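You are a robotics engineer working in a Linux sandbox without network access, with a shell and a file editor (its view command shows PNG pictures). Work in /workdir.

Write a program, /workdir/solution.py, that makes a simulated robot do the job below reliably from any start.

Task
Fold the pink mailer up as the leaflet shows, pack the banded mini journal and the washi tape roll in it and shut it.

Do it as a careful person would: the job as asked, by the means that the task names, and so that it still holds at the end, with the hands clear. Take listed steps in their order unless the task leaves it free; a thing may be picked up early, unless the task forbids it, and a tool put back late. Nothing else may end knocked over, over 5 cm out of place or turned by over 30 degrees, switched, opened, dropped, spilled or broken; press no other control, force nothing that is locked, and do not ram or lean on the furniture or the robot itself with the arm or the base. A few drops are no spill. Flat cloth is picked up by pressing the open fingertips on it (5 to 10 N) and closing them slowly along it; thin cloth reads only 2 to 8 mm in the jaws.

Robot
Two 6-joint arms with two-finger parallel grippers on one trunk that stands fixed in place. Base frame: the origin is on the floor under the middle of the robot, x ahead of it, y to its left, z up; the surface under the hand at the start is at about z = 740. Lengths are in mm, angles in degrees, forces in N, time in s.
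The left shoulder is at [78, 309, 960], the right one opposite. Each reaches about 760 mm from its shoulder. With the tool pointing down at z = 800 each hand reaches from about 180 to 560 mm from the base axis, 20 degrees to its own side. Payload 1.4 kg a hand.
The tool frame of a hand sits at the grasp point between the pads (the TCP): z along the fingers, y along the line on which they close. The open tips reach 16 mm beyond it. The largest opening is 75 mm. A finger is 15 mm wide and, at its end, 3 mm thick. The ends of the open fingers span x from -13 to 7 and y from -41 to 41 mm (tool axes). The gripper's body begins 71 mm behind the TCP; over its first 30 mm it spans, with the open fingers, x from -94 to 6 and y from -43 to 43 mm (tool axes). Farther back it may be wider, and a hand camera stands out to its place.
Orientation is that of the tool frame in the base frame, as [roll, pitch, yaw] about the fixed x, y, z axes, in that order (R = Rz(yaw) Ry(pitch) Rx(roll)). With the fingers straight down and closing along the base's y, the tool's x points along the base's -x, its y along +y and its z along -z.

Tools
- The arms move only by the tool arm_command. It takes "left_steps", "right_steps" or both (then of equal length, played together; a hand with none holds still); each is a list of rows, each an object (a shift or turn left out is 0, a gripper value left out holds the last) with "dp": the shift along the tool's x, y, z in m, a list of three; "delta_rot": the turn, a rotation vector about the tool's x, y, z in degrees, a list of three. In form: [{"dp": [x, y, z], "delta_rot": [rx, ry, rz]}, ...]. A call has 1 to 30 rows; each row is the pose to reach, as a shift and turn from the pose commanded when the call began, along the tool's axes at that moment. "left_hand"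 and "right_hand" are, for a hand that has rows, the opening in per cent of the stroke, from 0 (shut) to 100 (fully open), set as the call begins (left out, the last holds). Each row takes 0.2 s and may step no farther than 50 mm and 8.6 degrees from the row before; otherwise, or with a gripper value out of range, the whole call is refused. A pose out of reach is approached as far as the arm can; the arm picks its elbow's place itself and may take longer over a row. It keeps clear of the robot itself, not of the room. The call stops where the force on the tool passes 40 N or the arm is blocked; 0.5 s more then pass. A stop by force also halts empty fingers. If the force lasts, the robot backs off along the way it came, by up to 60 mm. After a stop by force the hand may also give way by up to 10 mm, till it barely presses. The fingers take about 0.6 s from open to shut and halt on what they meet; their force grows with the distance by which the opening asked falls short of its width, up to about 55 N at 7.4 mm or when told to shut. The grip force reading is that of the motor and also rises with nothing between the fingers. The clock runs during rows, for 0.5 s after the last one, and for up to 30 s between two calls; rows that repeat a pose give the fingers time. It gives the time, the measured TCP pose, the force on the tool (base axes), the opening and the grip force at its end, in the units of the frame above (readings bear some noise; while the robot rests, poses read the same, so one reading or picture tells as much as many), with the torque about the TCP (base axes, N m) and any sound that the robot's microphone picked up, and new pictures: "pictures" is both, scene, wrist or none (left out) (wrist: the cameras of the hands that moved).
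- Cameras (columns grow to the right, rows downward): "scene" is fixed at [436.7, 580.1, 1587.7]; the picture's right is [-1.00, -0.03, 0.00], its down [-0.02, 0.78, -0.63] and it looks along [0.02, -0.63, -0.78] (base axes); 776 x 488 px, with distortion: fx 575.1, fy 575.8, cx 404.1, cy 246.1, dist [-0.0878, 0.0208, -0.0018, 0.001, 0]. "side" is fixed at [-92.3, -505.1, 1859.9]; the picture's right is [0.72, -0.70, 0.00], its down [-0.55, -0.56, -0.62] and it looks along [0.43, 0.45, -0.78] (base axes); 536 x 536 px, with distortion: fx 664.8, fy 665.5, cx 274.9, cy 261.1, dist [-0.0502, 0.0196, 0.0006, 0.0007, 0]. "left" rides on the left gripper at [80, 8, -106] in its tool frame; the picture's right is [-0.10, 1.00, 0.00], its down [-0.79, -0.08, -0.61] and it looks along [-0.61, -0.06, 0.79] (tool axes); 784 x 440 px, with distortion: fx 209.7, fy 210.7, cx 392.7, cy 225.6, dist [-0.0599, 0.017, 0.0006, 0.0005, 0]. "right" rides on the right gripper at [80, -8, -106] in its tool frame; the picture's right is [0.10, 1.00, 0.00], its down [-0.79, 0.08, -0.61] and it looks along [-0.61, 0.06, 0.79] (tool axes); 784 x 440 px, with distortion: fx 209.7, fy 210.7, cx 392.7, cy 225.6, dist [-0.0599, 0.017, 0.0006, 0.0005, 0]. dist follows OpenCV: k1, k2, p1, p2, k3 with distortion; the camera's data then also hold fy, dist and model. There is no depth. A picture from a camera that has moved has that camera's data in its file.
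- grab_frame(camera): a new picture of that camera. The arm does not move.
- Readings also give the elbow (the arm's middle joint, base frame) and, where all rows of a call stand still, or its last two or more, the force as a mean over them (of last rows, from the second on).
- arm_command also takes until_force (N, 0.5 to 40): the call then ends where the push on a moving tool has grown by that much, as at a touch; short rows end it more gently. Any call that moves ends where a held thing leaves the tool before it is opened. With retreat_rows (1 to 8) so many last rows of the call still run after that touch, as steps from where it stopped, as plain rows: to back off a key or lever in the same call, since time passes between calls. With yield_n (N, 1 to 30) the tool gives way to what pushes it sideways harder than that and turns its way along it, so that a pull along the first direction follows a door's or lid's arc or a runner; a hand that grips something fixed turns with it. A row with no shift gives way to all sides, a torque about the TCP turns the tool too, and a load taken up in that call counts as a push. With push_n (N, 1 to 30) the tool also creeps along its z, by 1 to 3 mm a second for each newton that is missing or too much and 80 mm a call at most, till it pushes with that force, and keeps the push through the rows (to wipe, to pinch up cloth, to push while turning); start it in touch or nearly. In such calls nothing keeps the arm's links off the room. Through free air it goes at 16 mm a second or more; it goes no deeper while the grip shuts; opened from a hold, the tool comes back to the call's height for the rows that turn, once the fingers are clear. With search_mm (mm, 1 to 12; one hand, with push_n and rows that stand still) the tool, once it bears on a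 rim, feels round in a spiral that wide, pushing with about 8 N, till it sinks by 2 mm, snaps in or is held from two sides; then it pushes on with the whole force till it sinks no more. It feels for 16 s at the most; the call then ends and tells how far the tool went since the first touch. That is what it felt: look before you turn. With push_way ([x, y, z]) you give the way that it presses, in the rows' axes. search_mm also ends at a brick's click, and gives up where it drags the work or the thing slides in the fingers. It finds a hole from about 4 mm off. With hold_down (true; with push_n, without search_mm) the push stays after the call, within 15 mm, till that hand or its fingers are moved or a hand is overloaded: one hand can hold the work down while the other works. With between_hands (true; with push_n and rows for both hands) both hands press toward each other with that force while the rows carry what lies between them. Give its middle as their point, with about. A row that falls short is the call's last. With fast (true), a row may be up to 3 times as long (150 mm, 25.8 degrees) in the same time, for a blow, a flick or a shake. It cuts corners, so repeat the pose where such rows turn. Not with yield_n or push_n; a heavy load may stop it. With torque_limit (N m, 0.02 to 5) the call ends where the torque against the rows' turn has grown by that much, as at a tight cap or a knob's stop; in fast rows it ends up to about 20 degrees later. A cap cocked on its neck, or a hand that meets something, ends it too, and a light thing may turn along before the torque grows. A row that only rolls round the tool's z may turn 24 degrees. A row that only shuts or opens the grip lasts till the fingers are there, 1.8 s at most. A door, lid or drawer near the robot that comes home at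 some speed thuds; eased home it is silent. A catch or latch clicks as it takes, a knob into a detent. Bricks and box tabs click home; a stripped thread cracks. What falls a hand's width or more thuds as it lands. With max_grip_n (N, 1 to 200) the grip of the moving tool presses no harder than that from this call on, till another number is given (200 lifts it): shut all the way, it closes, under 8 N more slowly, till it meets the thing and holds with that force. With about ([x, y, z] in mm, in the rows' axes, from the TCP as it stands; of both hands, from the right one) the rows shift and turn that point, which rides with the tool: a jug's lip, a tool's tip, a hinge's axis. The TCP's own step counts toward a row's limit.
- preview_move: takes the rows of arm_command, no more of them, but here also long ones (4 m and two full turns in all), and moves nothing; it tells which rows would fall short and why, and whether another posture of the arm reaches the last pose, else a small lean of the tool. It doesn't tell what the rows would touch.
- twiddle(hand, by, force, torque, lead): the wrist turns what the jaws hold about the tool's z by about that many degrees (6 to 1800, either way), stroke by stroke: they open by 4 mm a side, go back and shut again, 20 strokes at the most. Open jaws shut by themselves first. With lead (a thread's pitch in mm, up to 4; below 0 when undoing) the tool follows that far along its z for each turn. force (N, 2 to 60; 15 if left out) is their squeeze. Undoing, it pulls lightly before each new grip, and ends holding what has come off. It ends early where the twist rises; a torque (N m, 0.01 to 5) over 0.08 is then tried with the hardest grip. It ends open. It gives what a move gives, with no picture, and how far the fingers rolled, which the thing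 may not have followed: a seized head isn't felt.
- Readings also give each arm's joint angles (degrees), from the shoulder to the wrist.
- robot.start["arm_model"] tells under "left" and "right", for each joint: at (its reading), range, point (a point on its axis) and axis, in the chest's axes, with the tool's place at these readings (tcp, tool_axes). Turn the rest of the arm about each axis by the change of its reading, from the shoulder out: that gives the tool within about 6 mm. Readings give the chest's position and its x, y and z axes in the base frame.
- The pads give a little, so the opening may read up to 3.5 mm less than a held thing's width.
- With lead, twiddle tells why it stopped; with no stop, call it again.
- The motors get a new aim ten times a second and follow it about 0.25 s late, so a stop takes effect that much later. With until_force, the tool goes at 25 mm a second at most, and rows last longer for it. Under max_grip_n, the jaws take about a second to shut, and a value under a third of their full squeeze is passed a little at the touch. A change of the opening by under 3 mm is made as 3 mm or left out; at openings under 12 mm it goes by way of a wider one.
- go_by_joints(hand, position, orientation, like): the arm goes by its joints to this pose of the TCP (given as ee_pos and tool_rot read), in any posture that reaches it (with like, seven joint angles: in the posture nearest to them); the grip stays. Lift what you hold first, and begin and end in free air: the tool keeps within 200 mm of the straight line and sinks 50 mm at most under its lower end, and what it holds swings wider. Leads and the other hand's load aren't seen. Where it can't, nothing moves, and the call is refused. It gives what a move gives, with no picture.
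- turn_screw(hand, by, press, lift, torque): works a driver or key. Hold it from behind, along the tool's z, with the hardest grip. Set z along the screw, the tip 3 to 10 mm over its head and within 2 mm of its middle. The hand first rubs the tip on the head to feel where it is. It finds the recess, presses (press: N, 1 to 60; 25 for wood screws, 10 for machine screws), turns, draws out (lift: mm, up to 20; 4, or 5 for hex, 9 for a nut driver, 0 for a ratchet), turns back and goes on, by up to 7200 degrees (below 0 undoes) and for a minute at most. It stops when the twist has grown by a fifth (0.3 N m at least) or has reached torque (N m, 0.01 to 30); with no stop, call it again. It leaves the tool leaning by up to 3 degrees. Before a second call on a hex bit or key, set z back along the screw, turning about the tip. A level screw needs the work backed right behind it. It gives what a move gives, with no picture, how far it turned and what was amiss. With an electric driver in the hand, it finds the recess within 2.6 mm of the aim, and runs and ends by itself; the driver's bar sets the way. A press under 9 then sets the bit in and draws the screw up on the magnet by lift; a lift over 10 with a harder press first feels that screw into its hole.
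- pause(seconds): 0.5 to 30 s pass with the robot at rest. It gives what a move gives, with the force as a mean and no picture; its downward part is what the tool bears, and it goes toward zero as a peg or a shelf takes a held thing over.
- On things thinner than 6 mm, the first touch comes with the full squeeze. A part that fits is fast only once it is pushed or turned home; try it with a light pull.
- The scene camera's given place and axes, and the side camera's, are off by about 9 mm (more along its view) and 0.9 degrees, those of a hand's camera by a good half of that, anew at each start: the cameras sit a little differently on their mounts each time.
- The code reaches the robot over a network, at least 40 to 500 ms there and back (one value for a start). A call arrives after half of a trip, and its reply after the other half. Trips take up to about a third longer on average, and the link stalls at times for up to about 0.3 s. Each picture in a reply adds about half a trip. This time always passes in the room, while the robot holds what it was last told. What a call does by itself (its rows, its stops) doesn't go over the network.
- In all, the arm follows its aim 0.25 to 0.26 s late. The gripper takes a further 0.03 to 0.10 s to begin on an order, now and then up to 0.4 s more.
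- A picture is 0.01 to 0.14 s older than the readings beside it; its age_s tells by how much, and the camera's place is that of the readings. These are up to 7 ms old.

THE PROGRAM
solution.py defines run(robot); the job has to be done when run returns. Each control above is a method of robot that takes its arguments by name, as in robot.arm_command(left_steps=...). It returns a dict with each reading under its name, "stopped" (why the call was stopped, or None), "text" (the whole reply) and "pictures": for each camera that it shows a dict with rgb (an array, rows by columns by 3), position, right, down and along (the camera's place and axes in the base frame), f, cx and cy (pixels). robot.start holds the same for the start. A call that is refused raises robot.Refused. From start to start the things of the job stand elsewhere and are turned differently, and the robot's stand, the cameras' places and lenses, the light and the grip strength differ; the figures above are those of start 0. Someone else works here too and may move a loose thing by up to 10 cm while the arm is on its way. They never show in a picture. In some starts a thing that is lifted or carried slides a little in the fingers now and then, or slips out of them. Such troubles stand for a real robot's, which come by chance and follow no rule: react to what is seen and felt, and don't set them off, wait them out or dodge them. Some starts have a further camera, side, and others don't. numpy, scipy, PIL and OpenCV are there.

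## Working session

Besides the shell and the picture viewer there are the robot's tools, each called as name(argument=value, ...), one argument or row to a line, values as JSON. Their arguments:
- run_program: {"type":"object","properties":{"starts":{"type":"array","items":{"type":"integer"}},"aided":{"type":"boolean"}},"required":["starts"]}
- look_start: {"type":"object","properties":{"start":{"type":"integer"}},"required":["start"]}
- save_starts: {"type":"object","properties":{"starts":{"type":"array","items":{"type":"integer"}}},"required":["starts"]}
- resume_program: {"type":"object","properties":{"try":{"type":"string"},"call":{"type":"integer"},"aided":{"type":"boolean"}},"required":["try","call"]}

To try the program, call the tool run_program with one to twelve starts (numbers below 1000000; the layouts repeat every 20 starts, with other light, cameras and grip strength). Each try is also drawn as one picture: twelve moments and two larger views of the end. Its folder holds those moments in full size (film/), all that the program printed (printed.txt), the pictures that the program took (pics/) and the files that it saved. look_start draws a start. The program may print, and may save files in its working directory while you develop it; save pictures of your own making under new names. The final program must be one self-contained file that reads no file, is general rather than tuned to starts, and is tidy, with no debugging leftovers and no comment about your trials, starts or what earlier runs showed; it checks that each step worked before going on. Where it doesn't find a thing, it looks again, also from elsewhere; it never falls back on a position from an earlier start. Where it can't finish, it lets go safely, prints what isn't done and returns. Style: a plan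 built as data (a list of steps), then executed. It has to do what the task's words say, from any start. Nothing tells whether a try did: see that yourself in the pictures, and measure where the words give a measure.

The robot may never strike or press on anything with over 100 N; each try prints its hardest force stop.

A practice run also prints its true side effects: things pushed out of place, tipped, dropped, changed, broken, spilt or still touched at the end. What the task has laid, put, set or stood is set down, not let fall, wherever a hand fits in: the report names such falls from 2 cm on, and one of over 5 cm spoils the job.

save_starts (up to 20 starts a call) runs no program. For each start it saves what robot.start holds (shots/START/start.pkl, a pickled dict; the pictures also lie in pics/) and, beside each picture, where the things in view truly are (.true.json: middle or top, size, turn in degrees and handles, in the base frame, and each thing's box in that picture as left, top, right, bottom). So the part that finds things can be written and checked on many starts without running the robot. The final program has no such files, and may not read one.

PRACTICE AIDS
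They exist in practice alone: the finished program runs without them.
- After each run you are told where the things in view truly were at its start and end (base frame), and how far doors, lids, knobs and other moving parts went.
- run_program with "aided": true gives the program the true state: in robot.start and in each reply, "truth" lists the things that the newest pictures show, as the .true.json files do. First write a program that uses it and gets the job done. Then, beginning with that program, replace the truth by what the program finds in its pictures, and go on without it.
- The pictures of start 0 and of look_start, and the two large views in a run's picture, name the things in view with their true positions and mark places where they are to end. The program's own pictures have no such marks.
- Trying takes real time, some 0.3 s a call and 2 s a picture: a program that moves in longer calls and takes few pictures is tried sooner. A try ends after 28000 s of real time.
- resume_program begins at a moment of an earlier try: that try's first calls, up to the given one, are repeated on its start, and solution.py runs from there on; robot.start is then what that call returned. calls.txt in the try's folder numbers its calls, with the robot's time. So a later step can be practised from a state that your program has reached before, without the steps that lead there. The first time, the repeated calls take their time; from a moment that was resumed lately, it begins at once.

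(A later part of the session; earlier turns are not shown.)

```bash
cd /workdir; sed -n 1,420p src/d_skills.py
```

```text
# ---------------------------------------------------------------- handling the card

WALL = 57.9
SCOOP_PLACE, SCOOP_PIN = (350, 130, -112), (10, -10, 110, 35, 15)


def flap_grip(side, lean=18, ahead=25, depth=20):
    """A grip on a side's inner wall, ahead of its middle, with the camera to the front."""
    return side + ' inner', tip_at((SIDE[side] * ahead, 56.9 - depth, 0), upright(0, lean, SIDE[side]))


def ear_grip(side, wall, lean, height=32, depth=20):
    """A grip on an ear, from its free end, with the camera toward the wall's foot."""
    top = SIDE[side] * (1 if wall == 'front' else -1)
    return '%s %s ear' % (side, wall), tip_at((top * height, 48 - depth, 0), upright(0, -lean, -top))


LID_GRIP = 'lid', tip_at((-55, 78, 0), upright(0, -32, 1))
FRONT_GRIP = 'front', tip_at((40, 35, 0), upright(0, 8, 1))
TUCK_GRIP = 'flap', tip_at((35, 32, 0), upright(0, 40, 1))


# How far each ear is swept and at what height; then, at three angles, the hand's heading, lean and spin.
EAR_SWEEPS = {
    'right back ear': (146, 12, (20, 115, 165), (95, 40, 30), (42, 42, 42), (-97, -80, -85)),
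    'right front ear': (137, 12, (20, 115, 165), (78, 80, 105), (44, 42, 35), (0, -35, -75)),
    'left back ear': (146, 30, (0, 75, 145), (103, 50, 26), (32, 44, 47), (-102, -78, -78)),
    'left front ear': (142, 30, (0, 75, 145), (1, 29, 73), (20, 48, 57), (-91, -33, -45))}

WING_SWEEPS = {'right': ((98, 59, 62), (62, 42, 52), (-115, -122, -128)), 'left': ((102, 62, 46), (37, 45, 48), (-101, -116, -113))}


class FlapEdge:
    """Tool poses at the free edge of a side flap that lies flat, about the two creases at its top."""
    RADIUS, JAWS = 60.4, 44

    def __init__(self, frame, side):
        self.side, self.frame = SIDE[side], Mailer(frame).hinge(side + ' inner') @ shift(y=-3.5)

    def pad(self, width=JAWS):
        return TIP - [0, self.side * width / 2, 0]

    def finger(self, point, force, slope, width):
        turn = rot(z=-self.side * np.interp(slope, [55, 75], [0, 12])) @ upright(slope, 18, self.side)
        return pushing(self.frame @ tip_at(point, turn, self.pad(width)[1]), self.frame[:3, :3] @ force, self.pad(width))

    def beside(self, out, up, thrust=0, press=0):
        """The outer pad on the table beside the edge, or so far from there."""
        return self.finger((25 * self.side, self.RADIUS + out, up - 2.5), (0, -thrust, -press), 83, self.JAWS)

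    def bearing(self, angle, slope, sunk, thrust, width=JAWS):
        """The outer pad bearing the edge, which is raised by angle and has slid up the pad by sunk."""
        spring = 1.2 + 130 * np.radians(min(angle, 11 + 0.45 * angle)) / self.RADIUS
        force = polar(0, spring if thrust else 1, angle + 90) - polar(0, thrust, angle)
        return self.finger(polar(25 * self.side, self.RADIUS, angle) - polar(0, sunk, slope), force, slope, width)

    def under(self, pose):
        return np.hypot(*apply(inv(self.frame) @ pose, self.pad())[1:]) < self.RADIUS - 7


class SideFlap:
    """Tool poses at a side flap, given in its cross-section: outward and upward from the foot of its outer wall."""

    def __init__(self, box, side):
        self.side, self.frame = SIDE[side], box.hinge(side + ' outer')

    def jaws(self, tip, slope, width, force=(0, 0), ahead=None, pinch=0):
        """The inner fingertip at tip, the fingers rising from it at slope; with pinch, that tip bears on the
        inner wall's foot and the other finger on the outer wall's top."""
        pad = TIP + [0, self.side * width / 2, 0]
        turn = upright(slope, np.interp(slope, [25, 50], [10, 31]), self.side)
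        ahead = ahead or np.interp(tip[1], [10, 45], [16, 27])
        T, push = pushing(self.frame @ tip_at((self.side * ahead, *tip), turn, pad[1]), self.frame[:3, :3] @ (0, *force), pad)
        return T, push + np.r_[0, 0, 0, self.frame[:3, 0] * 45 * pinch]

    def astride(self, outer, top, inner, inside, outside, force=0, aside=0):
        """A fingertip on the inner wall and one on the outer, so far from their top, with the creases at these angles."""
        knee = polar(0, WALL, outer) + polar(0, 6.9, outer + top)
        a = (knee + polar(0, inside, outer + top + inner) + polar(0, 1.5, outer + top + inner - 90))[1:]
        span = (polar(0, WALL - outside, outer) + polar(0, 1.5, outer - 90))[1:] - a
        width = np.linalg.norm(span)
        return self.jaws(a + (aside, 0), 90 + np.degrees(np.arctan2(*span[::-1])), width, polar(0, force, outer + 90)[1:]), width


# An item's faces and width; the turns at which it is gripped, how far behind its middle and how hard; its place across the floor;
# and the colour that it shows there, over at least so many square mm.
Item = namedtuple('Item', 'faces width turns offset squeeze place colour area')
ITEMS = {'tape': Item(['tape'], 42, range(0, 360, 15), 5, 10, 32, sky_blue, 70),
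         'journal': Item(['cover', 'back cover'], 53, (0, 180), 23, 35, -26, plain, 1600)}

# For a wall: the stances on the way to its ear, the lean and skew of the bite, the stance of the twist and those after it.
TWISTS = {'back': ([(360, 220, -98, 35)], 20, 18, (357, 130, -98, 5, -7, 86), [(360, 220, -98, 35)]),
          'front': ([(378, 222, -80, 0, 0, 15), (376, 225, -62, -33)], 40, 8, (340, 115, -101, 20, 5, 115), [(375, 205, -90, 0, 0, 30), (375, 205, -90)])}


class Job(Bench):
    def insist(self, hand, way, within=2):
        """Press on till the fingertips are as far along way as they are aimed."""
        arm = self.rig[hand]
        for _ in range(8):
            if (apply(arm.aim, TIP) - apply(arm.pose, TIP)) @ way < within:
                return
            self.go(hand, arm.pushed(way))

    def scoop_merit(self):
        """A function that tells how easily the left flap is scooped up where the mailer has these frames."""
        frame = on_table(*SCOOP_PLACE)
        edge, (name, grip) = FlapEdge(frame, 'left'), flap_grip('left')
        broken = Mailer(frame).folded({'left top': 94, 'left inner': 6}).panel(name) @ grip
        pin = frame @ tip_at((*SCOOP_PIN[:2], CARD), leaning('right', *SCOOP_PIN[2:4]))
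        keys = {'left': [edge.beside(0, 0, 11, 4), edge.bearing(26, 72, 2, 8), edge.bearing(36, 48, 12, 4), pushing(broken, apply(rot(z=SCOOP_PLACE[2]), (10, 0, -4)))],
                'right': [pushing(pin, down(SCOOP_PIN[4]))]}
        keys = {hand: inv(frame) @ [self.rig[hand].order(*key) for key in rows] for hand, rows in keys.items()}
        return lambda frames: np.min([leeways(hand, frames[:, None] @ commands).min(1) for hand, commands in keys.items()], 0)

    def line_up(self):
        """Push the flat mailer to where its left flap can be scooped up."""
        pusher = Pusher(self.eyes.views(), self.room, self.scoop_merit())
        for count in range(12):
            self.look()
            worth = pusher.worth(self.level()[None])[0]
            attainable, push = (worth, None) if worth > 9 else pusher.first_push(self.level(), 12, SCOOP_PLACE)
            print('  worth %.0f of %.0f' % (worth, attainable), place_of(self.box.frame))  #dev
            if worth > max(3.3, attainable - 3 - count / 2):
                return
            require(attainable > 3.3, 'there is no room to push the mailer within reach')
            self.push(*push)
        raise Trouble('the mailer did not come within reach')

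    def push(self, way, strides, eases):
        """Land a fingertip beside an edge of the flat mailer and slide it over the table, trailing if it can."""
        def merit(choice):
            (hand, turn), ease = choice
            ends = self.level() @ PUSH_MOTION[way, [0, strides]]
            dig = max(digging(hand, tip_at(apply(F, PUSH_POINT[way]), turn), F[:3, :3] @ PUSH_WAY[way]) for F in ends)
            return min(ease, 14) - 14 * abs(dig + 0.35)

        (hand, turn), _ = max((choice for choice in zip(PUSH_TURNS, eases) if choice[1] > 6), key=merit)

        def finger(stride, out=0, up=0, press=0, thrust=0):
            frame = self.level() @ PUSH_MOTION[way, stride]
            heading = frame[:3, :3] @ PUSH_WAY[way]
            return pushing(tip_at(apply(frame, PUSH_POINT[way]) - out * heading + (0, 0, up), turn), thrust * heading + down(press))

        self.park(OTHER[hand], 400)
        before = self.level()
        self.reach(hand, finger(0, 12, 40)[0], 0)
        self.look(hand)
        if np.linalg.norm(gap(before, self.level())) > 12:
            return
        self.go(hand, finger(0, 12, 10), speed=60)
        self.rig.settle(hand)
        self.go(hand, finger(0, 12), finger(0, 12, 0, 4), speed=14)
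        if self.go(hand, *[finger(stride, 0, 0, 4, 3) for stride in range(strides + 1)], speed=40):
            self.rig.learn_lag(hand, 0.6)
            self.go(hand, finger(strides, 0, 0, 2, 3), speed=25)
        self.rig[hand].lag *= 0.3
        T, back = self.rig[hand].pose, finger(strides, 4)[0][:3, 3] - finger(strides)[0][:3, 3]
        self.go(hand, shift(*back + (0, 0, 4)) @ T, shift(*3 * back + (0, 0, 50)) @ T, speed=60)
        self.box = Mailer(self.level() @ PUSH_MOTION[way, strides], self.box.angles)
        print('  pushed', hand, PUSH_POINT[way], strides, 'to', place_of(self.box.frame))  #dev

    def eased(self, box):
        """The mailer moved aside by as little as lets the hands that hold it follow."""
        def merit(step):
            commands = {hand: self.rig[hand].order(shift(*step) @ box.panel(name) @ grip, np.zeros(6)) for hand, (name, grip) in self.grips.items()}
            return min(3, *[leeway(hand, [T]) for hand, T in commands.items()]) - np.linalg.norm(step) / 12

        if merit((0, 0)) == 3:
            return box
        step = max(product(range(-12, 31, 6), range(-16, 17, 8)), key=merit)
        print('  eased', step, round(merit((0, 0)), 1), round(merit(step), 1))  #dev
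        return Mailer(shift(*step) @ box.frame, box.angles)

    def bring(self, *goals, press=0, speed=110, spin=30):
        """Take the mailer through these states with the hands that hold it."""
        paths = {hand: [] for hand in self.grips}
        for goal in goals:
            ends = [gap(self.box.panel(name) @ grip, goal.panel(name) @ grip) for name, grip in self.grips.values()]
            count = 1 + int(max(max(np.linalg.norm(step[:3]) / 40, np.linalg.norm(step[3:]) / 11) for step in ends))
            for state in [self.box.toward(goal, share) for share in np.linspace(0, 1, count + 1)[1:]]:
                self.box = self.eased(state)
                for hand, (name, grip) in self.grips.items():
                    paths[hand].append(pushing(self.box.panel(name) @ grip, down(press)))
        if not self.rig.move(paths, speed=speed, spin=spin):
            name, grip = self.grips['left']
            self.box = Mailer(self.rig['left'].pose @ inv(self.box.panel(name) @ grip) @ self.box.frame, self.box.angles)
            raise Trouble('an arm was stopped with the mailer in its hand')
        self.check_grips()

    def check_grips(self):
        for hand in self.grips:
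            require(self.rig[hand].width > 1, 'the card slipped out of the %s hand' % hand)

    def bite(self, hand, name, grip, width, skew=0, run_up=45):
        """Come in along a panel, or askew to it, and close the jaws on it."""
        def poses():
            bitten = self.box.folded({name: self.box.angles[name] + skew})
            T = bitten.panel(name) @ grip
            return bitten, T, shift(*self.box.panel(name)[:3, 2] * -37 * sin(skew)) @ T

        self.approach(hand, lambda: back_off(poses()[2], run_up), width)
        bitten, T, opened = poses()
        self.go(hand, back_off(opened, run_up))
        self.rig.settle(hand)
        self.go(hand, opened, speed=50)
        self.peek('in', hand)  #dev
        self.go(hand, opened, T, width=0, max_grip_n=200, dwell=3, speed=40)
        self.box, self.grips[hand] = bitten, (name, grip)
        self.peek('bitten', hand)  #dev
        require(self.rig[hand].width > 1, 'the %s hand missed the %s' % (hand, name))

    def let_go(self, hand):
        T, (width, distance) = self.rig[hand].aim, (40, 70) if self.grips[hand][0] == 'lid' else (30, 45)
        self.go(hand, T, T, back_off(T, distance), width=width, speed=70)
        del self.grips[hand]

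    def pin(self, hand, point, turn, force, brace=(0, 0)):
        """Hold the mailer down with the shut fingers."""
        def pose(height):
            return self.level() @ shift(z=height) @ tip_at(point, turn)

        self.approach(hand, lambda: back_off(pose(45), 38), 0)
        self.go(hand, pose(45), pose(10), speed=70)
        self.rig.settle(hand, 1.5)
        self.go(hand, pose(-2), self.bearing_down(hand, pose(0), force, brace), speed=14)
        self.pins.add(hand)
        self.peek('pinned', hand)  #dev

    def bearing_down(self, hand, T, force, brace=(0, 0)):
        """A waypoint that presses down; far out, where the arm is soft, it leans outward a little."""
        outward = T[:3, 3] - [60, -300 * SIDE[hand], T[2, 3]]
        for slant in np.arange(0, 0.21, 0.04):
            push = self.level()[:3, :3] @ (*brace, -force) + outward / np.linalg.norm(outward) * slant * force
            trail = np.linalg.norm(gap(T, self.rig[hand].order(*pushing(T, push)))[:3])
            if trail < TRAIL:
                break
        return pushing(T, push * min(1, TRAIL / trail))

    def unpin(self, hand):
        T = self.rig[hand].aim
        self.go(hand, shift(z=3) @ T, back_off(shift(z=25) @ T, 45), speed=70)
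        self.pins.discard(hand)

    def pin_floor(self, hand, x, y, heading, lean=35, force=17):
        self.pin(hand, (x, y, CARD), leaning(hand, heading, lean), force, (-3 * SIDE[hand], 0))

    def pin_wall(self, hand, y, *turn):
        self.pin(hand, (SIDE[hand] * 86, y, WALL + CARD), leaning(hand, *turn), 15, (-2.5 * SIDE[hand], 0))

    def lift_edge(self, hand, thrust, rows):
        """Land a pad beside a side flap, bear against its edge and go on through rows of bearings. Gives the lag in free air."""
        edge = FlapEdge(self.level(), hand)
        self.go(hand, edge.beside(6, 10), speed=50)
        self.rig.settle(hand, 1)
        free = self.rig[hand].lag.copy()
        self.go(hand, edge.beside(6, -1), edge.beside(6, 0, 0, 4), edge.beside(0, 0, thrust / 2.5, 4), edge.beside(0, 0, thrust, 4), speed=14)
        for bearings in rows:
            self.go(hand, *[edge.bearing(*bearing) for bearing in bearings], speed=45)
            self.peek('scoop', hand, all=[hand + ' outer', hand + ' top', hand + ' inner'])  #dev
            self.rig.learn_lag(hand, 0.5)
        return free

    def scoop(self, hand):
        """Take hold of a flat side flap: bend its edge up till it stays off the table, then slide a pad in under it."""
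        arm = self.rig[hand]
        self.approach(hand, lambda: FlapEdge(self.level(), hand).beside(6, 37)[0], FlapEdge.JAWS)
        for attempt in range(6):
            edge = FlapEdge(self.level(), hand)
            if attempt % 2:
                free = self.lift_edge(hand, 4, [[(9, 80, 4, 4), (18, 70, 7, 3), (26, 58, 10, 3)], [(36, 48, 14, 2)]])
                if edge.under(arm.pose):
                    break
            else:
                free = self.lift_edge(hand, 11, [[(9, 83, 2, 8), (18, 80, 2, 8), (26, 80, 2, 8)], [(42, 78, 2, 7)], [(42 + 4 * attempt, 78, 2, 7)]])
            arm.lag = free
            self.go(hand, edge.beside(12, 32), speed=50)
            self.look(hand)
        else:
            raise Trouble('the %s flap did not lift' % hand)
        for row in ((44, 48, 20, 2), (50, 52, 22, 0)):
            self.go(hand, edge.bearing(*row), speed=50)
            self.rig.learn_lag(hand, 0.6)
        self.go(hand, edge.bearing(50, 52, 22, 0, 22), width=22)
        self.box = self.box.folded({hand + ' top': 26, hand + ' inner': 26})
        name, grip = self.grips[hand] = flap_grip(hand)
        self.go(hand, self.box.panel(name) @ grip, width=0, max_grip_n=200, dwell=3)
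        arm.lag = free
        self.peek('bitten', hand)  #dev
        require(arm.width > 1, 'the %s hand missed the flap' % hand)

    def lead_flap(self, hand, *rows, speed=50):
        """Lead the side flap in the hand through rows of its three angles, a thrust along its outer wall and a lift."""
        name, grip = self.grips[hand]
        path = []
        for outer, top, inner, thrust, lift in rows:
            self.box = self.box.folded({hand + ' outer': outer, hand + ' top': top, hand + ' inner': inner})
            T = self.box.panel(name) @ grip
            force = self.box.panel(hand + ' outer')[:3, :3] @ (0, -thrust, lift)
            path.append(pushing(T, force, apply(inv(T), self.box.panel(name)[:3, 3])))
        require(self.go(hand, *path, speed=speed), 'the %s arm was stopped at the side flap' % hand)

    def break_top(self, hand):
        """Of the two creases at a side wall's top, make the outer one give way: the thrust adds to its load."""
        self.lead_flap(hand, (0, 26, 24, 0, -4), (0, 30, 24, 6, -4), (0, 40, 22, 10, -4), speed=40)
        self.lead_flap(hand, *[(0, top, inner, 10, -4) for top, inner in ((52, 18), (64, 14), (76, 11), (88, 8), (94, 6))])
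        self.rig.wait(10)
        self.peek('top', hand)  #dev
        self.lead_flap(hand, (0, 82, 8, 0, -1), (0, 52, 6, 0, 0))

    def lift_wall(self, hand):
        """Lift a side's outer wall by its flap, so that a finger fits under it."""
        self.lead_flap(hand, (2, 60, 8, 0, 1), (12, 60, 8, 0, 4), (26, 55, 8, 0, 4), (44, 45, 6, 0, 3))
        self.peek('lifted', hand)  #dev
        self.lead_flap(hand, (24, 46, 9, 0, 0))
        self.let_go(hand)

    def stand_wall(self, hand):
        """Push a side's outer wall upright with the shut fingers."""
        def finger(angle, force=0, aside=0):
            tip = (polar(0, np.interp(angle, [30, 75], [47, 43]), angle) + polar(0, 5, angle - 90))[1:] + (aside, 0)
            return SideFlap(self.box, hand).jaws(tip, np.interp(angle, [20, 90], [28, 55]), 0, polar(0, force, angle + 90)[1:], 12)

        start = self.box.angles[hand + ' outer'] - 3
        self.reach(hand, back_off(finger(start, aside=25)[0], 30), 0)
        self.go(hand, finger(start, aside=25), speed=60)
        self.rig.settle(hand)
        free = self.rig[hand].lag.copy()
        for rows in (((start, 0), (30, 3), (45, 4), (60, 4)), ((75, 3), (89, 3))):
            self.go(hand, *[finger(max(angle, start), force) for angle, force in rows], speed=50)
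            self.rig.learn_lag(hand, 0.4)
        for _ in range(3):
            self.go(hand, finger(89, 3), dwell=2)
            self.rig.learn_lag(hand, 0.7)
        self.rig.wait(8)
        self.peek('stood', hand)  #dev
        self.rig[hand].lag = free
        self.go(hand, finger(70), finger(50), finger(40, aside=25), speed=60)
        self.box = self.box.folded({hand + ' outer': 51})

    def poke_ear(self, hand, wall):
        """Sweep an ear round its upright crease with the shut fingers."""
        s, t, name = SIDE[hand], 1 if wall == 'back' else -1, '%s %s ear' % (hand, wall)
        goal, height, angles, *turns = EAR_SWEEPS[name]
        arm = self.rig[hand]

        def finger(angle, radius=33, force=0):
            C = self.box.hinge(name)
            point = apply(C, polar(-s * t * height, radius, angle) - polar(0, 5, angle + 90))
            point[2] = max(point[2], TABLE + 12)
            turn = rot(z=place_of(self.box.frame)[2]) @ leaning(hand, *[np.interp(angle, angles, row) for row in turns])
            return pushing(self.swung(hand, tip_at(point, turn) @ shift(x=4)), C[:3, :3] @ polar(0, force, angle + 90))

        self.approach(hand, lambda: self.swung(hand, back_off(finger(-30, 45)[0], 25)), 0)
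        self.go(hand, finger(-30, 45), speed=60)
        self.rig.settle(hand, 2)
        free = arm.lag.copy()
        for angle in (0, 20, 40, 60, 85, 110, goal - 10, goal):
            self.go(hand, finger(angle, force=1.5), speed=60)
            self.rig.learn_lag(hand, 0.6)
        self.peek('poked', hand)  #dev
        self.rig.wait(15)
        arm.lag = free
        self.go(hand, *[finger(a) for a in (120, 100, 85, 65)], finger(50, 45), back_off(finger(45, 55)[0], 40), speed=70)
        self.box = self.box.folded({name: 82})

    def take_lid(self, hand):
        """Take the lid by its corner, and draw the back wall upright by it."""
        name, grip = LID_GRIP
        straight = self.box.folded({'back': 88, 'lid': 0})
        T = straight.panel(name) @ grip
        opened = shift(*apply(self.box.panel(name) @ grip, TIP - [0, 0, 30]) - apply(T, TIP - [0, 0, 30])) @ T
        self.reach(hand, back_off(opened, 60), 62)
        self.rig.settle(hand, 2)
        self.go(hand, opened, speed=60)
        self.go(hand, opened, pushing(T, down(2)), width=0, max_grip_n=200, dwell=3, speed=60)
        require(self.rig[hand].width > 1, 'the left hand missed the lid')
        self.box, self.grips[hand] = straight, LID_GRIP
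        self.look()

    def steady_back(self, hand, *place):
        """Hold the back wall upright, and the mailer down, by the lid."""
        self.take_lid(hand)
        self.bring(self.stand(self.box.folded({'back': 89, 'lid': 9}), *place), press=-1, speed=60)
        self.bring(self.box, press=7)

    def right_front(self):
        """Push the front wall upright; it stays close to that."""
        def finger(angle, force=0, off=4):
            P = self.box.folded({'front': angle}).panel('front')
            turn = rot(z=place_of(self.box.frame)[2]) @ leaning('right', 45, 25, 50)
            return pushing(tip_at(apply(P, (-45, 45, -off)), turn), P[:3, 2] * force)

        start = self.box.angles['front']
        self.reach('right', finger(start, off=20)[0], 0)
        self.rig.settle('right', 2)
        self.go('right', finger(85, 0.5), finger(96, 0.5), speed=25, dwell=2)
        self.peek('front', 'right')  #dev
        self.go('right', finger(start, off=20), speed=20)
        self.box = self.box.folded({'front': 85})

    def roll_wall(self, hand):
        """With a finger on either side, roll a side's inner wall over the ears and squeeze it till its tab is in the slot."""
        flap, arm, clicks = SideFlap(self.box, hand), self.rig[hand], self.rig.clicks
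        slant = sum(self.box.angles[hand + part] for part in (' outer', ' top', ' inner'))
        (ready, _), width = flap.astride(55, 70, 14, 42, 20, aside=45 + 1.6 * max(0, 105 - slant))
        self.reach(hand, ready, width)
        self.rig.settle(hand)
        free = arm.lag.copy()
        for rows in ([(55, 70, 14, 42, 20, 1, 20), (57, 70, 14, 42, 20, 1), (70, 70, 14, 42, 20, 1)],
                     [(80, 70, 14, 42, 20, 1), (86, 70, 16, 41, 20, 1)]):
            self.go(hand, *[flap.astride(*row)[0] for row in rows], speed=50)
            self.rig.learn_lag(hand, 0.5)
        self.peek('up', hand)  #dev
        for row in ((82, 20, 42, 26), (90, 32, 42, 32), (92, 48, 42, 37), (92, 64, 42, 40)):
            pose, width = flap.astride(89, *row, 1)
            self.go(hand, pose, speed=30, width=width, max_grip_n=200, dwell=2)
            self.rig.learn_lag(hand, 0.4)
```

```bash
cd /workdir; sed -n 421,800p src/d_skills.py
```

```text
        self.peek('over', hand)  #dev
        arm.lag = free
        self.go(hand, flap.jaws((-31, 11), 90, 33), width=33, speed=25, dwell=1)
        self.rig.learn_lag(hand, 0.6)
        self.box = self.box.folded({hand + ' outer': 90, hand + ' top': 76, hand + ' inner': 103, hand + ' front ear': 90, hand + ' back ear': 90})
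        self.go(hand, flap.jaws((-14.5, 16), 91, 22, pinch=2), width=22, speed=15, dwell=2)
        self.peek('w22', hand)  #dev
        arm.lag = free
        for attempt in range(3):
            if attempt:
                flap = SideFlap(self.box, hand)
                self.go(hand, flap.jaws((-16.5, 75), 90, 26, ahead=28), width=26, dwell=2)
                self.go(hand, flap.jaws((-16.5, 16), 90, 26), speed=50)
            self.seat_tab(hand, clicks)
            self.box = self.box.folded({hand + ' top': 93, hand + ' inner': 86, 'front': 88})
            self.look(hand)
            require(hand + ' inner' in locked(self.box), 'the %s wall sprang back' % hand)
            self.press_wall(hand)
            if self.rig.clicks > clicks:
                return
        raise Trouble('the %s tab did not click home' % hand)

    def press_wall(self, hand):
        """Push a rolled wall all the way down from above."""
        def finger(height):
            return SideFlap(self.box, hand).jaws((-3.5, height), 90, 0, ahead=15)[0]

        self.go(hand, finger(72), width=0, speed=40, dwell=3)
        self.rig.settle(hand, 1)
        self.go(hand, finger(58), self.bearing_down(hand, finger(59), 16.5), speed=14, dwell=3)
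        self.peek('pressed', hand, all=['front', 'back', hand + ' outer', hand + ' top', hand + ' inner'])  #dev
        self.go(hand, finger(63), finger(90), speed=50)

    def seat_tab(self, hand, clicks):
        """Pinch the foot of a rolled wall over its slot and stroke it down; with no new click, once more in a lighter pinch."""
        flap, arm = SideFlap(self.box, hand), self.rig[hand]

        def pinch(height, force, pinch=0):
            return flap.jaws((-8, height), 91, 9, (0, -force), pinch=pinch)

        for widths in ((5, 11, 8), (12.5, 9)):
            for width in widths:
                self.go(hand, pinch(17, 2, 2), width=width, speed=15, dwell=3)
                print('  pinch', width, arm.width, self.rig.reply[hand + '_finger_force'])  #dev
            require(arm.width < 12, 'the %s wall did not close on its ears' % hand)
            self.peek('shut', hand, all=[hand + ' outer', hand + ' top', hand + ' inner'])  #dev
            self.go(hand, pinch(16, 6, 7), pinch(12, 13.5, 7), speed=15, dwell=3)
            self.peek('slid', hand, all=[hand + ' outer', hand + ' top', hand + ' inner'])  #dev
            self.go(hand, pinch(12, 2, 2), speed=30)
            if self.rig.clicks > clicks:
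                break
        middle = apply(inv(flap.frame) @ arm.pose, TIP - [0, 0, 26])[1]
        self.box = Mailer(shift(*flap.frame[:3, 1] * (middle + 3.2)) @ self.box.frame, self.box.angles)
        flap = SideFlap(self.box, hand)
        self.go(hand, flap.jaws((-16.5, 14), 90, 26), width=26, speed=60, dwell=1)
        self.peek('open', hand)  #dev
        self.go(hand, flap.jaws((-16.5, 68), 90, 26, ahead=28), speed=50)

    def take_flap(self, hand):
        """Take a side flap by its inner wall."""
        if hand in self.grips:
            return
        if self.box.corners_of(hand + ' inner')[:, 2].max() > TABLE + 30:
            self.bite(hand, *flap_grip(hand), 30)
        else:
            self.scoop(hand)

    def crease_flap(self, hand):
        self.take_flap(hand)
        self.break_top(hand)

    def twist_wall(self, wall):
        """With an ear in the right hand, bend its wall far over; the left hand turns the rest of the mailer against it."""
        ear, (before, lean, skew, stance, after) = 'right %s ear' % wall, TWISTS[wall]
        way = [self.stand(self.box, *place) for place in before]
        way[-1] = way[-1].toward(self.stand(self.box, *after[0]), max(0, self.box.angles[wall] / 86))
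        if wall == 'back':
            self.bring(self.box.placed(*place_of(self.box.frame), 20))
        self.bring(*way)
        self.look()
        slip = np.linalg.norm(gap(self.grips['left'][1], flap_grip('left')[1])[3:])
        print('  slip %.1f' % slip)  #dev
        require(slip < 9, 'the mailer slid in the fingers')
        self.bite('right', *ear_grip('right', wall, lean), 55, skew)
        self.bring(self.box.folded({wall: 160, ear: -8}).placed(*stance))
        self.peek('twisted', 'right')  #dev
        self.rig.wait(22)
        self.bring(*[self.stand(self.box.folded({wall: 86, ear: 0}), *place) for place in after])
        self.let_go('right')

    def prepare_wall(self, hand):
        creased = self.box.angles[hand + ' top'] > 32
        self.take_flap(hand)
        if not creased:
            self.break_top(hand)
        self.lift_wall(hand)

    def roll_right_wall(self):
        self.right_front()
        self.roll_wall('right')

    def take_front(self, hand):
        self.bite(hand, *FRONT_GRIP, 34)

    def fetch(self, *place):
        """Unless the mailer is at this place, slide it there by its front wall, or by its lid if that is in the hand."""
        off = gap(self.box.frame, self.stand(self.box, *place).frame)
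        if np.linalg.norm(off[:2]) < 25 and abs(off[5]) < 7 or self.box.angles['lid'] > 30:
            return
        if 'left' not in self.grips or self.grips['left'][0] != 'lid':
            self.change_hold((Job.take_front, 'left'))
        self.park('right')
        self.bring(self.stand(self.box, *place), press=-1)
        self.look()
        self.rig.learn_lag('left')
        self.bring(self.stand(self.box, *place), press=-1)
        self.rig['left'].lag *= 0.3
        self.bring(self.box, press=4)

    def lean_lid(self, hand):
        """Push the lid back a little, so that its wing is out of a side flap's way."""
        def finger(angle, off, force=0):
            P = self.box.folded({'lid': angle}).panel('lid')
            turn = rot(z=place_of(self.box.frame)[2]) @ leaning(hand, 31, 40, -52)
            return pushing(tip_at(apply(P, (68 * SIDE[hand], 85, off)), turn), P[:3, 2] * -force)

        rest = self.box.angles['lid']
        self.reach(hand, finger(rest, 25)[0], 0)
        self.go(hand, finger(rest, 8), finger(-12, 3, 1), speed=50)
        self.rig.learn_lag(hand, 0.6)
        self.go(hand, finger(-18, 3, 1), speed=30, dwell=5)
        self.peek('leant', hand, all=['back', 'lid'])  #dev
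        self.go(hand, finger(rest, 25), speed=50)
        self.box = self.box.folded({'lid': -5})
        self.look(hand)
        require(self.box.angles['back'] + self.box.angles['lid'] < 94, 'the lid still leans over the floor')

    def seek_item(self, name, views, middle, span):
        """How clearly the views show an item near middle, and the frame under it."""
        found, off_mailer = [], self.obstacles([])
        for face, base in product(ITEMS[name].faces, (4, 0)):
            score, frame = PATTERNS[face].seek(views, 16 + base, middle, span, self.box)
            if (self.room(frame[:3, 3], ['board']) < 0) == (base > 0) and off_mailer(frame[:3, 3]) > 18:
                found.append((score, shift(z=base) @ frame))
        return max(found, key=lambda row: row[0], default=(0, frame))

    def grasp(self, name, frame):
        """The pose in which the right hand takes an item most easily."""
        item, things = ITEMS[name], self.obstacles(['leaflet'])

        def pose(turn, lean):
            return frame @ rot(z=turn) @ tip_at((0, -item.offset, 4), leaning('right', 0, lean))

        def ease(way):
            poses = [shift(z=z) @ pose(*way) for z in (0, 45)]
            q = inverse('right', np.array(poses))[0]
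            room = self.rig.clearance('right', q, things)[:, -32:].min()
            return min(12, leeway('right', poses), room) + way[1] / 10 - abs(q[0, 5]) / 100

        return pose(*max(product(item.turns, (29, 22, 15)), key=ease))

    def pick(self, name):
        item = ITEMS[name]
        middle = self.fixtures['board'][:2, 3]
        frame = self.spot(name, lambda views: self.seek_item(name, views, middle, 200), middle, 90)
        for _ in range(4):
            self.reach('right', shift(z=45) @ self.grasp(name, frame), STROKE)
            self.go('right', self.rig['right'].aim)
            score, seen = self.seek_item(name, self.eyes.views(), frame[:2, 3], 30)
            print('  hover', round(score, 2), place_of(seen))  #dev
            require(score > 0.6, 'the %s is no longer there' % name)
            T, frame = self.grasp(name, seen), seen
            if np.linalg.norm(gap(shift(z=45) @ T, self.rig['right'].aim)) < 25:
                break
        self.go('right', shift(z=45) @ T, shift(z=20) @ T, speed=70)
        self.rig.settle('right', 1)
        self.go('right', T, speed=25)
        self.go('right', T, width=0, max_grip_n=item.squeeze, dwell=7)
        print('  gripped', name, self.rig['right'].width)  #dev
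        self.taken = T
        self.check_item(name)
        self.go('right', shift(z=35) @ T, speed=70)
        self.check_item(name)

    def pack(self, name):
        """Set an item down on the floor; it is carried low, and the hand leans to the front, away from the lid."""
        hand, item, arm = 'right', ITEMS[name], self.rig['right']

        def over(height, x=item.place):
            return self.level() @ tip_at((x, -19 - height / 20, CARD + 4 + height), leaning(hand, 0, 29))

        def carry(*poses, speed):
            self.check_item(name)
            require(self.go(hand, *poses, speed=speed), 'the arm was stopped with the %s in its hand' % name)
            self.check_item(name)

        if self.packed(name):
            return
        self.pick(name)
        self.approach(hand, lambda: over(40, 162))
        carry(over(40, 155), over(74, 140), over(74), over(45), speed=100)
        self.rig.settle(hand)
        carry(over(12), speed=50)
        self.rig.settle(hand, 1)
        carry(over(-1), over(-1), speed=14)
        self.peek('down', hand)  #dev
        self.taken = None
        self.go(hand, over(0), width=item.width + 7, dwell=3)
        self.go(hand, over(75), shift(z=15) @ back_off(over(75), 30), speed=60)
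        require(self.packed(name), 'the %s is not to be seen in the mailer' % name)

    def check_item(self, name):
        require(abs(self.rig['right'].width - ITEMS[name].width) < 3.5, 'the %s is not fast in the hand' % name)

    def packed(self, name):
        """Whether the item is seen to lie in the mailer."""
        grid = apply(self.level(), np.mgrid[-72:73:2, -44:45:2, 19:20][..., 0].transpose(1, 2, 0))
        area = 4 * np.sum(evidence(self.eyes.views(), ITEMS[name].colour, grid, self.box, inside=True) > 0)
        print('  packed?', name, area)  #dev
        return area > ITEMS[name].area

    def pin_contents(self, hand, *turn):
        self.pin(hand, (-12, -10, CARD + 16), leaning(hand, *turn), 15)

    def fold_wing(self, hand, goal=158):
        """Sweep a wing round, nearly onto the lid, with the shut fingers; the upright lid comes along a little."""
        s, name, arm, rest = SIDE[hand], hand + ' wing', self.rig[hand], self.box.angles['lid']

        def finger(angle, radius=40, force=0):
            C = self.box.folded({'lid': np.interp(angle, (-25, 40, 70, 120), (rest, 12, 11, 3)) if force or angle < 0 else 3}).hinge(name)
            turn = rot(z=place_of(self.box.frame)[2]) @ leaning(hand, *[np.interp(angle, (0, 80, 155), row) for row in WING_SWEEPS[hand]])
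            point = apply(C, polar(-s * 48, radius, angle) - polar(0, 5, angle + 90))
            return pushing(self.swung(hand, tip_at(point, turn) @ shift(x=4)), C[:3, :3] @ polar(0, force, angle + 90))

        self.approach(hand, lambda: self.swung(hand, back_off(finger(-25, 45)[0], 25)), 0)
        self.go(hand, finger(-25, 45), speed=60)
        self.rig.settle(hand, 2)
        free = arm.lag.copy()
        for angle in (0, 20, 40, 55, 70, 88, 110, 135, goal - 10, goal):
            self.go(hand, finger(angle, force=2), speed=60)
            self.peek('wing %d' % angle, hand, 'scene side', all=['back', 'lid', name])  #dev
            require(self.rig.learn_lag(hand, 0.6) < 20, 'the %s is caught' % name)
        self.rig.wait(22)
        arm.lag = free
        self.go(hand, *[finger(a) for a in (135, 115, 95, 75)], finger(65, 50), back_off(finger(65, 55)[0], 40), speed=70)
        self.box = self.box.folded({name: 90, 'lid': 3})

    def bend_tuck(self, hand, goal=122):
        """Bend the tuck flap in the jaws as far as the wrist turns, and then on with one finger."""
        (name, grip), arm = TUCK_GRIP, self.rig[hand]

        def finger(angle, width, force):
            P = self.box.folded({'lid': 2, name: angle}).panel(name)
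            turn = self.box.hinge(name) @ upright(np.interp(angle, (80, 130), (74, 66)), 40, 1)
            turn[:3, 3] = 0
            drag = (60 - force * (32 + 100 * cos(angle))) / (100 * sin(angle)) if force else 0
            return pushing(tip_at(apply(P, (35, 32, -1.5)), turn, -width / 2), P[:3, :3] @ (0, drag, force), TIP - [0, width / 2, 0])

        self.bite(hand, name, grip, 40, 18, 32)
        for angle, force in ((25, 4), (50, 3.5), (78, 2.5)):
            self.box = self.box.folded({name: angle})
            T = self.box.panel(name) @ grip
            self.go(hand, pushing(T, self.box.panel('lid')[:3, 2] * -force, apply(inv(T), self.box.panel(name)[:3, 3])), speed=50)
            self.peek('tuck', hand)  #dev
        self.grips.pop(hand)
        for angle, width, force in ((80, 3, 4), (84, 9, 6), (90, 16, 6), (98, 26, 5.5), (goal, 28, 5)):
            self.go(hand, finger(angle, width, force), width=width, speed=40)
            self.peek('tuck %d' % angle, hand, all=['lid', 'flap'])  #dev
        self.insist(hand, self.box.folded({name: goal}).panel(name)[:3, 2])
        self.peek('bent', hand, all=['lid', 'flap'])  #dev
        self.rig.wait(4)
        self.go(hand, finger(90, 28, 3), finger(60, 28, 0), back_off(finger(52, 28, 0)[0], 50), speed=50)
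        self.box = self.box.folded({name: 70})

    def shut_lid(self, hand, x=15, lean=46):
        """With a finger on the tuck flap and one on the lid, lead the flap in behind the front wall and press the lid down."""
        arm, rest = self.rig[hand], self.box.angles

        def jaws(point, tilt, across, force):
            T = self.level() @ tip_at(point, rot(x=90) @ upright(tilt, lean, 1), across)
            return pushing(T, down(force))

        def on(name, along, lid, flap=0):
            return apply(Mailer(shift(), rest).folded({'lid': lid, 'flap': flap}).panel(name), (x, along, -1.5))

        def astride(lid, flap, force, off=0):
            tilt = max(-12, lid + flap / 2 - 90)
            width = min(48, (35 * sin(flap) + 1.5 * (1 - cos(flap))) / cos(lid - tilt))
            return jaws(on('flap', 35, lid, flap) + (0, 0, off), tilt, width / 2, force), width

        (ready, _), width = astride(rest['lid'], rest['flap'], 0, 25)
        self.reach(hand, ready, width)
        self.look(hand)
        self.go(hand, astride(rest['lid'], rest['flap'], 0, 8)[0], speed=40)
        self.rig.settle(hand, 1)
        free = arm.lag.copy()
        for lid, *row in ((6, 70, 2), (9, 80, 3.5), (13, 90, 4.5), (20, 99, 5), (30, 106, 5), (42, 112, 4.5), (52, 115, 4), (60, 116, 4), (67, 115, 4)):
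            pose, width = astride(max(lid, rest['lid']), *row)
            self.go(hand, pose, width=width, max_grip_n=200, speed=35)
            self.rig.learn_lag(hand, 0.6)
            self.peek('tuck %s' % ((lid, *row),), hand, all=['lid', 'flap'])  #dev
        for lid, tilt, width, force in ((69, 27, 44, 3), (72, 12, 56, 4), (84, 0, 62, 5)):
            self.go(hand, jaws(on('lid', 67, lid), tilt, -width / 2, force), width=width, speed=25)
            self.peek('down %d' % lid, hand, all=['lid', 'flap'])  #dev
        arm.lag = free
        self.go(hand, jaws(on('lid', 67, 92), 0, -31, 10), speed=14, dwell=2)
        self.peek('down', hand, all=['lid', 'flap'])  #dev
        self.rig.wait(20)
        self.box = self.box.folded({'lid': 90, 'flap': 90})
        self.go(hand, jaws(on('lid', 67, 90), 0, -31, 0), jaws(on('lid', 67, 90) + (0, 0, 50), 0, -31, 0), speed=40)
        self.peek('shut', hand, all=['lid', 'flap'])  #dev

    def press_lid(self, hand):
        """Press the lid home near its front edge."""
        self.pin(hand, (10, -28, WALL + CARD), leaning(hand, 60, 30), 12)
        self.rig.wait(15)
        proud = apply(inv(self.level()) @ self.rig[hand].pose, TIP)[2] - WALL - CARD
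        print('  proud %.1f' % proud)  #dev
        self.unpin(hand)
        self.box = self.box.folded({'lid': 90, 'flap': 90})
        require(proud < 7, 'something keeps the lid from shutting')

    def wait_clear(self):
        self.rig.wait(20)

    def change_hold(self, hold):
        """End the present hold, park the free hands and take up the new one."""
        old, self.hold = self.hold, hold
        if old and old[1] in self.grips:
            self.let_go(old[1])
        elif old and old[1] in self.pins:
            self.unpin(old[1])
        for hand in HANDS:
            if hand not in self.grips and not (hold and hand == hold[1]):
                self.park(hand)
        if hold:
            if old:
                self.look()
            hold[0](self, *hold[1:])

    def withdraw(self, hand):
        """Stop pressing, open the jaws a little if they hold something, and draw the fingers out."""
        arm = self.rig[hand]
        arm.lag, T = 0.3 * arm.lag, arm.pose
        if hand not in self.grips and self.clear(hand):
            return
        self.go(hand, T, speed=60)
        self.go(hand, T, width=min(STROKE, arm.width + 15 * (arm.width > 1)), max_grip_n=200, dwell=2)
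        self.draw_back(hand)
        self.grips.pop(hand, None)
        self.pins.discard(hand)

    def regroup(self):
        """After trouble: put down what is held, take both hands away and look."""
        if self.taken is not None and self.rig['right'].width > 10:
            self.reach('right', shift(z=35) @ self.taken)
            self.go('right', shift(z=10) @ self.taken, speed=60)
            self.go('right', self.taken, speed=14)
            self.withdraw('right')
        self.taken = None
        for hand in [hand for hand in self.grips if self.rig[hand].width <= 1 or hand == 'right']:
            self.withdraw(hand)
        if self.grips:
            with suppress(Trouble):
                self.look()
            with suppress(Trouble):
                self.bring(self.stand(self.box, *place_of(self.box.frame)), speed=60)
        for hand in sorted(HANDS, key=lambda hand: hand in self.pins):
            self.withdraw(hand)
        self.hold = None
        if self.eyes.calibrated:
            with suppress(Trouble):
                self.look()
            self.change_hold(None)
            self.look()
```

```bash
cd /workdir; sed -n 40,82p runs/126_start37/log.txt | cut -c1-230; echo; sed -n 168,188p runs/126_start39/log.txt | cut -c1-230; echo; sed -n 205,245p runs/126_start46/log.txt | cut -c1-200
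```

```text
  138 scoop | err [1.2 0.3 3. ] F [-7.6  2.4  3.1] w 44.9
  143 look 3 ro off [ 0  1 -2  0  0  0]  
  149 scoop | err [6.  0.1 3.7] F [-2.4  0.4  0.9] w 44.5
  150 scoop | err [ 9.9 -3.3  2. ] F [ 1.6 -1.4  0.4] w 44.5
  154 bitten | err [2.6 2.9 1.3] F [ 3.1 -1.5 -0.3] w 2.0
  157 top | err [-3.9  2.6 -2.8] F [-11.6  -0.7   1.7] w 2.0
  162 look 4 ro lt=40(48) li=10(5) off [ 1  1 -3  0  0  0]  
MARK 162 scoop1 t=240 [ 388  167 -107    0    0    1] lo=7 lt=48 li=5
  168 look 2 front lt=43(49)  
  174 look 2 li lt=44(48) li=11(6)  
  slip 1.6
  179 look 2 ri lt=44(49) li=11(7)  
  182 in | err [2.2 1.1 1.6] F [ 1.6 -1.5  2.8] w 55.1
  183 bitten | err [ 2.1  0.9 -3.2] F [-1.   0.3 -0.7] w 2.0
  184 twisted | err [-0.  -1.4 -6. ] F [-0.8  1.6 -0.5] w 3.1
  191 look 37 li lt=43(81) li=11(6)  
MARK 191 back t=299 [361 220 -96  35   0   0] back=85 lbe=-7 lw=3 lt=81 li=6 rbe=-5
  196 look 31 li lt=43(78) li=10(4) off [ 2  0 -1  0  0  0]  
  slip 27.3
front: the mailer slid in the fingers
MARK 196 TROUBLE front t=305 [372 224 -63 -32   0   0] back=77 lbe=-10 lt=78 li=4 rbe=-4
  200 look 29 li lt=43(76) li=10(2)  
  eased (12, 0) 0.2 2.0
  eased (30, 0) -10.0 -2.9
  eased (30, 0) -14.8 -9.9
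201 !! out of reach left (row 6: the arm would meet the robot's body; short by 8.0 mm and 6.0 degrees) [298.3, 381.5, 785.9] [-147.7, 8.0, -145.8]
  agreed left True [-0.3 -0.3  0.  -0.1 -0.1 -0.1] None
  209 look 8 li lo=0(-4) lt=46(70) li=12(-3)  
  215 look 3 lw lt=46(65) li=12(-6)  
MARK 215 regrouped t=325 [399 217 -64   0   0   0] back=77 lbe=-8 lt=65 li=-6 rbe=-4
front: the left hand cannot reach its place
MARK 216 TROUBLE front t=327 [399 217 -64   0   0   0] back=77 lbe=-8 lt=65 li=-6 rbe=-4
  220 look 3 lw lt=46(64) li=12(-6)  
  226 look 3 lw lt=46(63) li=12(-5)  
MARK 226 regrouped t=330 [399 217 -64   0   0  -1] back=77 lbe=-8 lt=63 li=-5 rbe=-4
front: the left hand cannot reach its place
MARK 227 TROUBLE front t=333 [399 217 -64   0   0  -1] back=77 lbe=-8 lt=63 li=-5 rbe=-4
  231 look 3 lw lt=46(62) li=12(-4)  
  237 look 3 lw lt=46(62) li=12(-3)  
MARK 237 regrouped t=336 [399 217 -64   0   0  -1] back=77 lbe=-8 lt=62 li=-3 rbe=-5
front: the left hand cannot reach its place
MARK 238 TROUBLE front t=338 [399 217 -64   0   0  -1] back=77 lbe=-8 lt=62 li=-3 rbe=-5
  242 look 3 lw lt=46(61) li=12(-2)  

  packed? tape 0
  spot tape 2.18 [305.6 -86.4  -6. ]
  hover 1.81 [306.8 -84.4   1.5]
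  gripped tape 41.2
  583 look 3 ro lt=81(93) li=98(86)  
  590 down | err [-1.7  0.2  4.8] F [-0.5  0.1  0.5] w 41.2
  packed? tape 296
  600 look 3 ro lt=81(93) li=98(86) off [-1 -2 -2  0  0  0]  
MARK 600 pack1 t=940 [399  94 -89   0   0  -1] front=88 back=90 lfe=90 lbe=90 lo=90 lt=93 li=86 rfe=90 rbe=90 ro=90 rt=93 ri=86
  packed? journal 676
  spot journal 2.1 [213.1 -68.1  86. ]
pack2: the right hand cannot reach its place
MARK 609 TROUBLE pack2 t=948 [399  94 -89   0   0  -1] front=88 back=90 lfe=90 lbe=90 lo=90 lt=93 li=86 rfe=90 rbe=90 ro=90 rt=93 ri=86
  613 look 2 ro lt=81(93) li=98(86)  
  619 look 2 ro lt=81(93) li=98(86) off [-1 -2 -1  0  0  0]  
MARK 619 regrouped t=955 [399  94 -89   0   0  -2] front=89 back=89 lfe=90 lbe=90 lo=90 lt=93 li=86 rfe=90 rbe=90 ro=90 rt=93 ri=86
  packed? journal 224
  spot journal 1.7 [212.6 -67.1  85. ]
pack2: the right hand cannot reach its place
MARK 628 TROUBLE pack2 t=961 [399  94 -89   0   0  -2] front=89 back=89 lfe=90 lbe=90 lo=90 lt=93 li=86 rfe=90 rbe=90 ro=90 rt=93 ri=86
  632 look 3 ro lt=81(93) li=98(86)  

  715 tuck | err [0.6 3.  1.5] F [ 2.3 -3.5  1. ] w 2.1
  716 tuck | err [ 0.4 -0.8  1. ] F [ 3.9 -0.4  2.9] w 2.1
  717 tuck 80 | err [ 0.2 -0.5  2.6] F [0.9 0.3 1.1] w 3.0
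  718 tuck 84 | err [ 1.8 -1.8 -4.3] F [ 1.5 -1.   6.9] w 9.0
  719 tuck 90 | err [ 2.1 -2.  -4.8] F [-0.  -0.4  5.2] w 16.2
  720 tuck 98 | err [ 1.2 -3.3 -4.5] F [0.1 0.3 6. ] w 26.7
  721 tuck 122 | err [  4.1  -6.3 -12. ] F [ 2.1 -2.2  3. ] w 26.4
  721 bent | err [  4.1  -6.3 -12. ] F [ 2.1 -2.2  3. ] w 26.4
  727 look 3 ro lt=86(93) li=93(86) off [ 0 -1 -2  0  0  0]  
MARK 727 bend t=978 [416  91 -90   0   0  -1] front=89 back=91 flap=57 lfe=90 lbe=90 lw=90 lo=90 lt=93 li=86 rfe=90 rbe=90 rw=90 ro=90 rt=93 ri=86
  732 look 4 front lt=86(93) li=93(86) off [-2 -1 -3  0  0  0]  
  738 tuck (6, 70, 2) lid=8 flap=69 off [-2 -2 -3  0  0  0] | err [ 1.9  3.5 -0.3] F [-2.7  5.2  1.2] w 35.1
  740 tuck (9, 80, 3.5) lid=9 flap=85 off [-2 -2 -3  0  0  0] | err [ 2.1 -0.9 -2.1] F [-0.6  1.5  2.9] w 38.4
  742 tuck (13, 90, 4.5) lid=12 flap=95 off [-2 -1 -3  0  0  0] | err [ 1.9 -0.2 -1. ] F [-1.6  3.2  3.6] w 41.4
  744 tuck (20, 99, 5) lid=16 flap=103 off [-2 -1 -3  0  0  0] | err [1.9 2.9 2.9] F [ 3.1 -5.4  2.3] w 41.7
  746 tuck (30, 106, 5) lid=25 flap=108 off [-2 -1 -3  0  0  0] | err [0.8 2.9 5.5] F [0.7 1.9 5.8] w 45.0
  748 tuck (42, 112, 4.5) lid=44 flap=111 off [-1 -2 -3  0  0  0] | err [ 0.5 -3.4  0.2] F [-0.5  1.4  4.8] w 41.4
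749 STOP stopped in row 2 (right hand): the held thing left the tool; the comma
  agreed left True [-0.2  0.1 -0.1 -0.   0.1  0. ] None
  agreed right True [ 0.8  1.1  1.5  0.3 -0.1  0.2] None
  754 tuck (52, 115, 4) lid=66 flap=92 off [-6  3 -3  0  0  0] | err [-3.9 -8.5 -8.5] F [-1.2  2.4  1.5] w 40.2
  756 tuck (60, 116, 4) lid=74 flap=83 off [-3  5 -3  0  0  0] | err [ 1.3 -7.8 -8.3] F [-1.7  0.8  2.1] w 39.6
  758 tuck (67, 115, 4) lid=78 flap=78 off [-2  8 -3  0  0  1] | err [ 2.5 -7.4 -5.7] F [-0.8  0.3  4.3] w 39.6
  760 down 69 lid=78 flap=70 off [-2  8 -3  0  0  1] | err [ 3.2 -0.8 -5.6] F [ 1.9 -3.7  1.4] w 43.8
  762 down 72 lid=72 flap=60 off [-2 10 -3  0  0  1] | err [2.2 8.2 1.8] F [-0.6  1.  -0.1] w 55.8
  764 down 84 lid=84 flap=60 off [-2 10 -3  0  0  1] | err [ 1.8 12.4  0.1] F [ 2.1 -3.2  2.4] w 61.8
  766 down lid=86 flap=47 off [-2 10 -3  0  0  1] | err [-1.2 12.9  7.1] F [-0.   0.6 10.3] w 61.8
  769 shut lid=56 flap=47 off [-2 10 -3  0  0  1] | err [-1.4  2.3  0.1] F [-1.7  1.4 -2. ] w 61.8
  773 look 6 rw flap=47(51) lt=86(93) li=93(86) off [-1 -1 -3  0  0 -1]  
shut: not folded far enough: lid
MARK 773 TROUBLE shut t=1034 [427  91 -88   0   0   1] front=91 back=93 lid=53 flap=51 lfe=90 lbe=90 lw=90 lo=90 lt=93 li=86 rfe=90 rbe=90 rw=93 ro=90 rt=93 ri=86
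  780 look 5 rw lt=86(93) li=93(86) off [ 1 -1 -3  0  0  0]  
  route lack -3 [ -0.1  55.   74.  147.3] [118.9 144.7 136.  163.3]
  786 look 4 rw lt=86(93)  
MARK 786 regrouped t=1048 [427  92 -89   0   0  -1] front=92 back=92 lid=52 flap=49 lfe=90 lbe=90 lw=91 lo=90 lt=93 li=86 rfe=90 rbe=90 rw=95 ro=90 rt=93 ri=86
  792 look 5 rw lt=86(93) off [ 1 -1 -2  0  0  0]  
  796 pinned | err [-0.2  2.3 -1.6] F [-2.5  0.2 14.5] w 0.0
bend: the right hand cannot reach its place
MARK 796 TROUBLE bend t=1058 [427  92 -89   0   0   0] front=91 back=92 lid=52 flap=49 lfe=90 lbe=90 lw=92 lo=90 lt=93 li=86 rfe=90 rbe=90 rw=95 ro=90 rt=93 ri=86
  803 look 5 rw lt=86(93) off [ 1 -1 -2  0  0  0]  
  809 look 4 rw lt=86(93) rw=91(95) off [ 0 -1 -2  0  0  0]  
```

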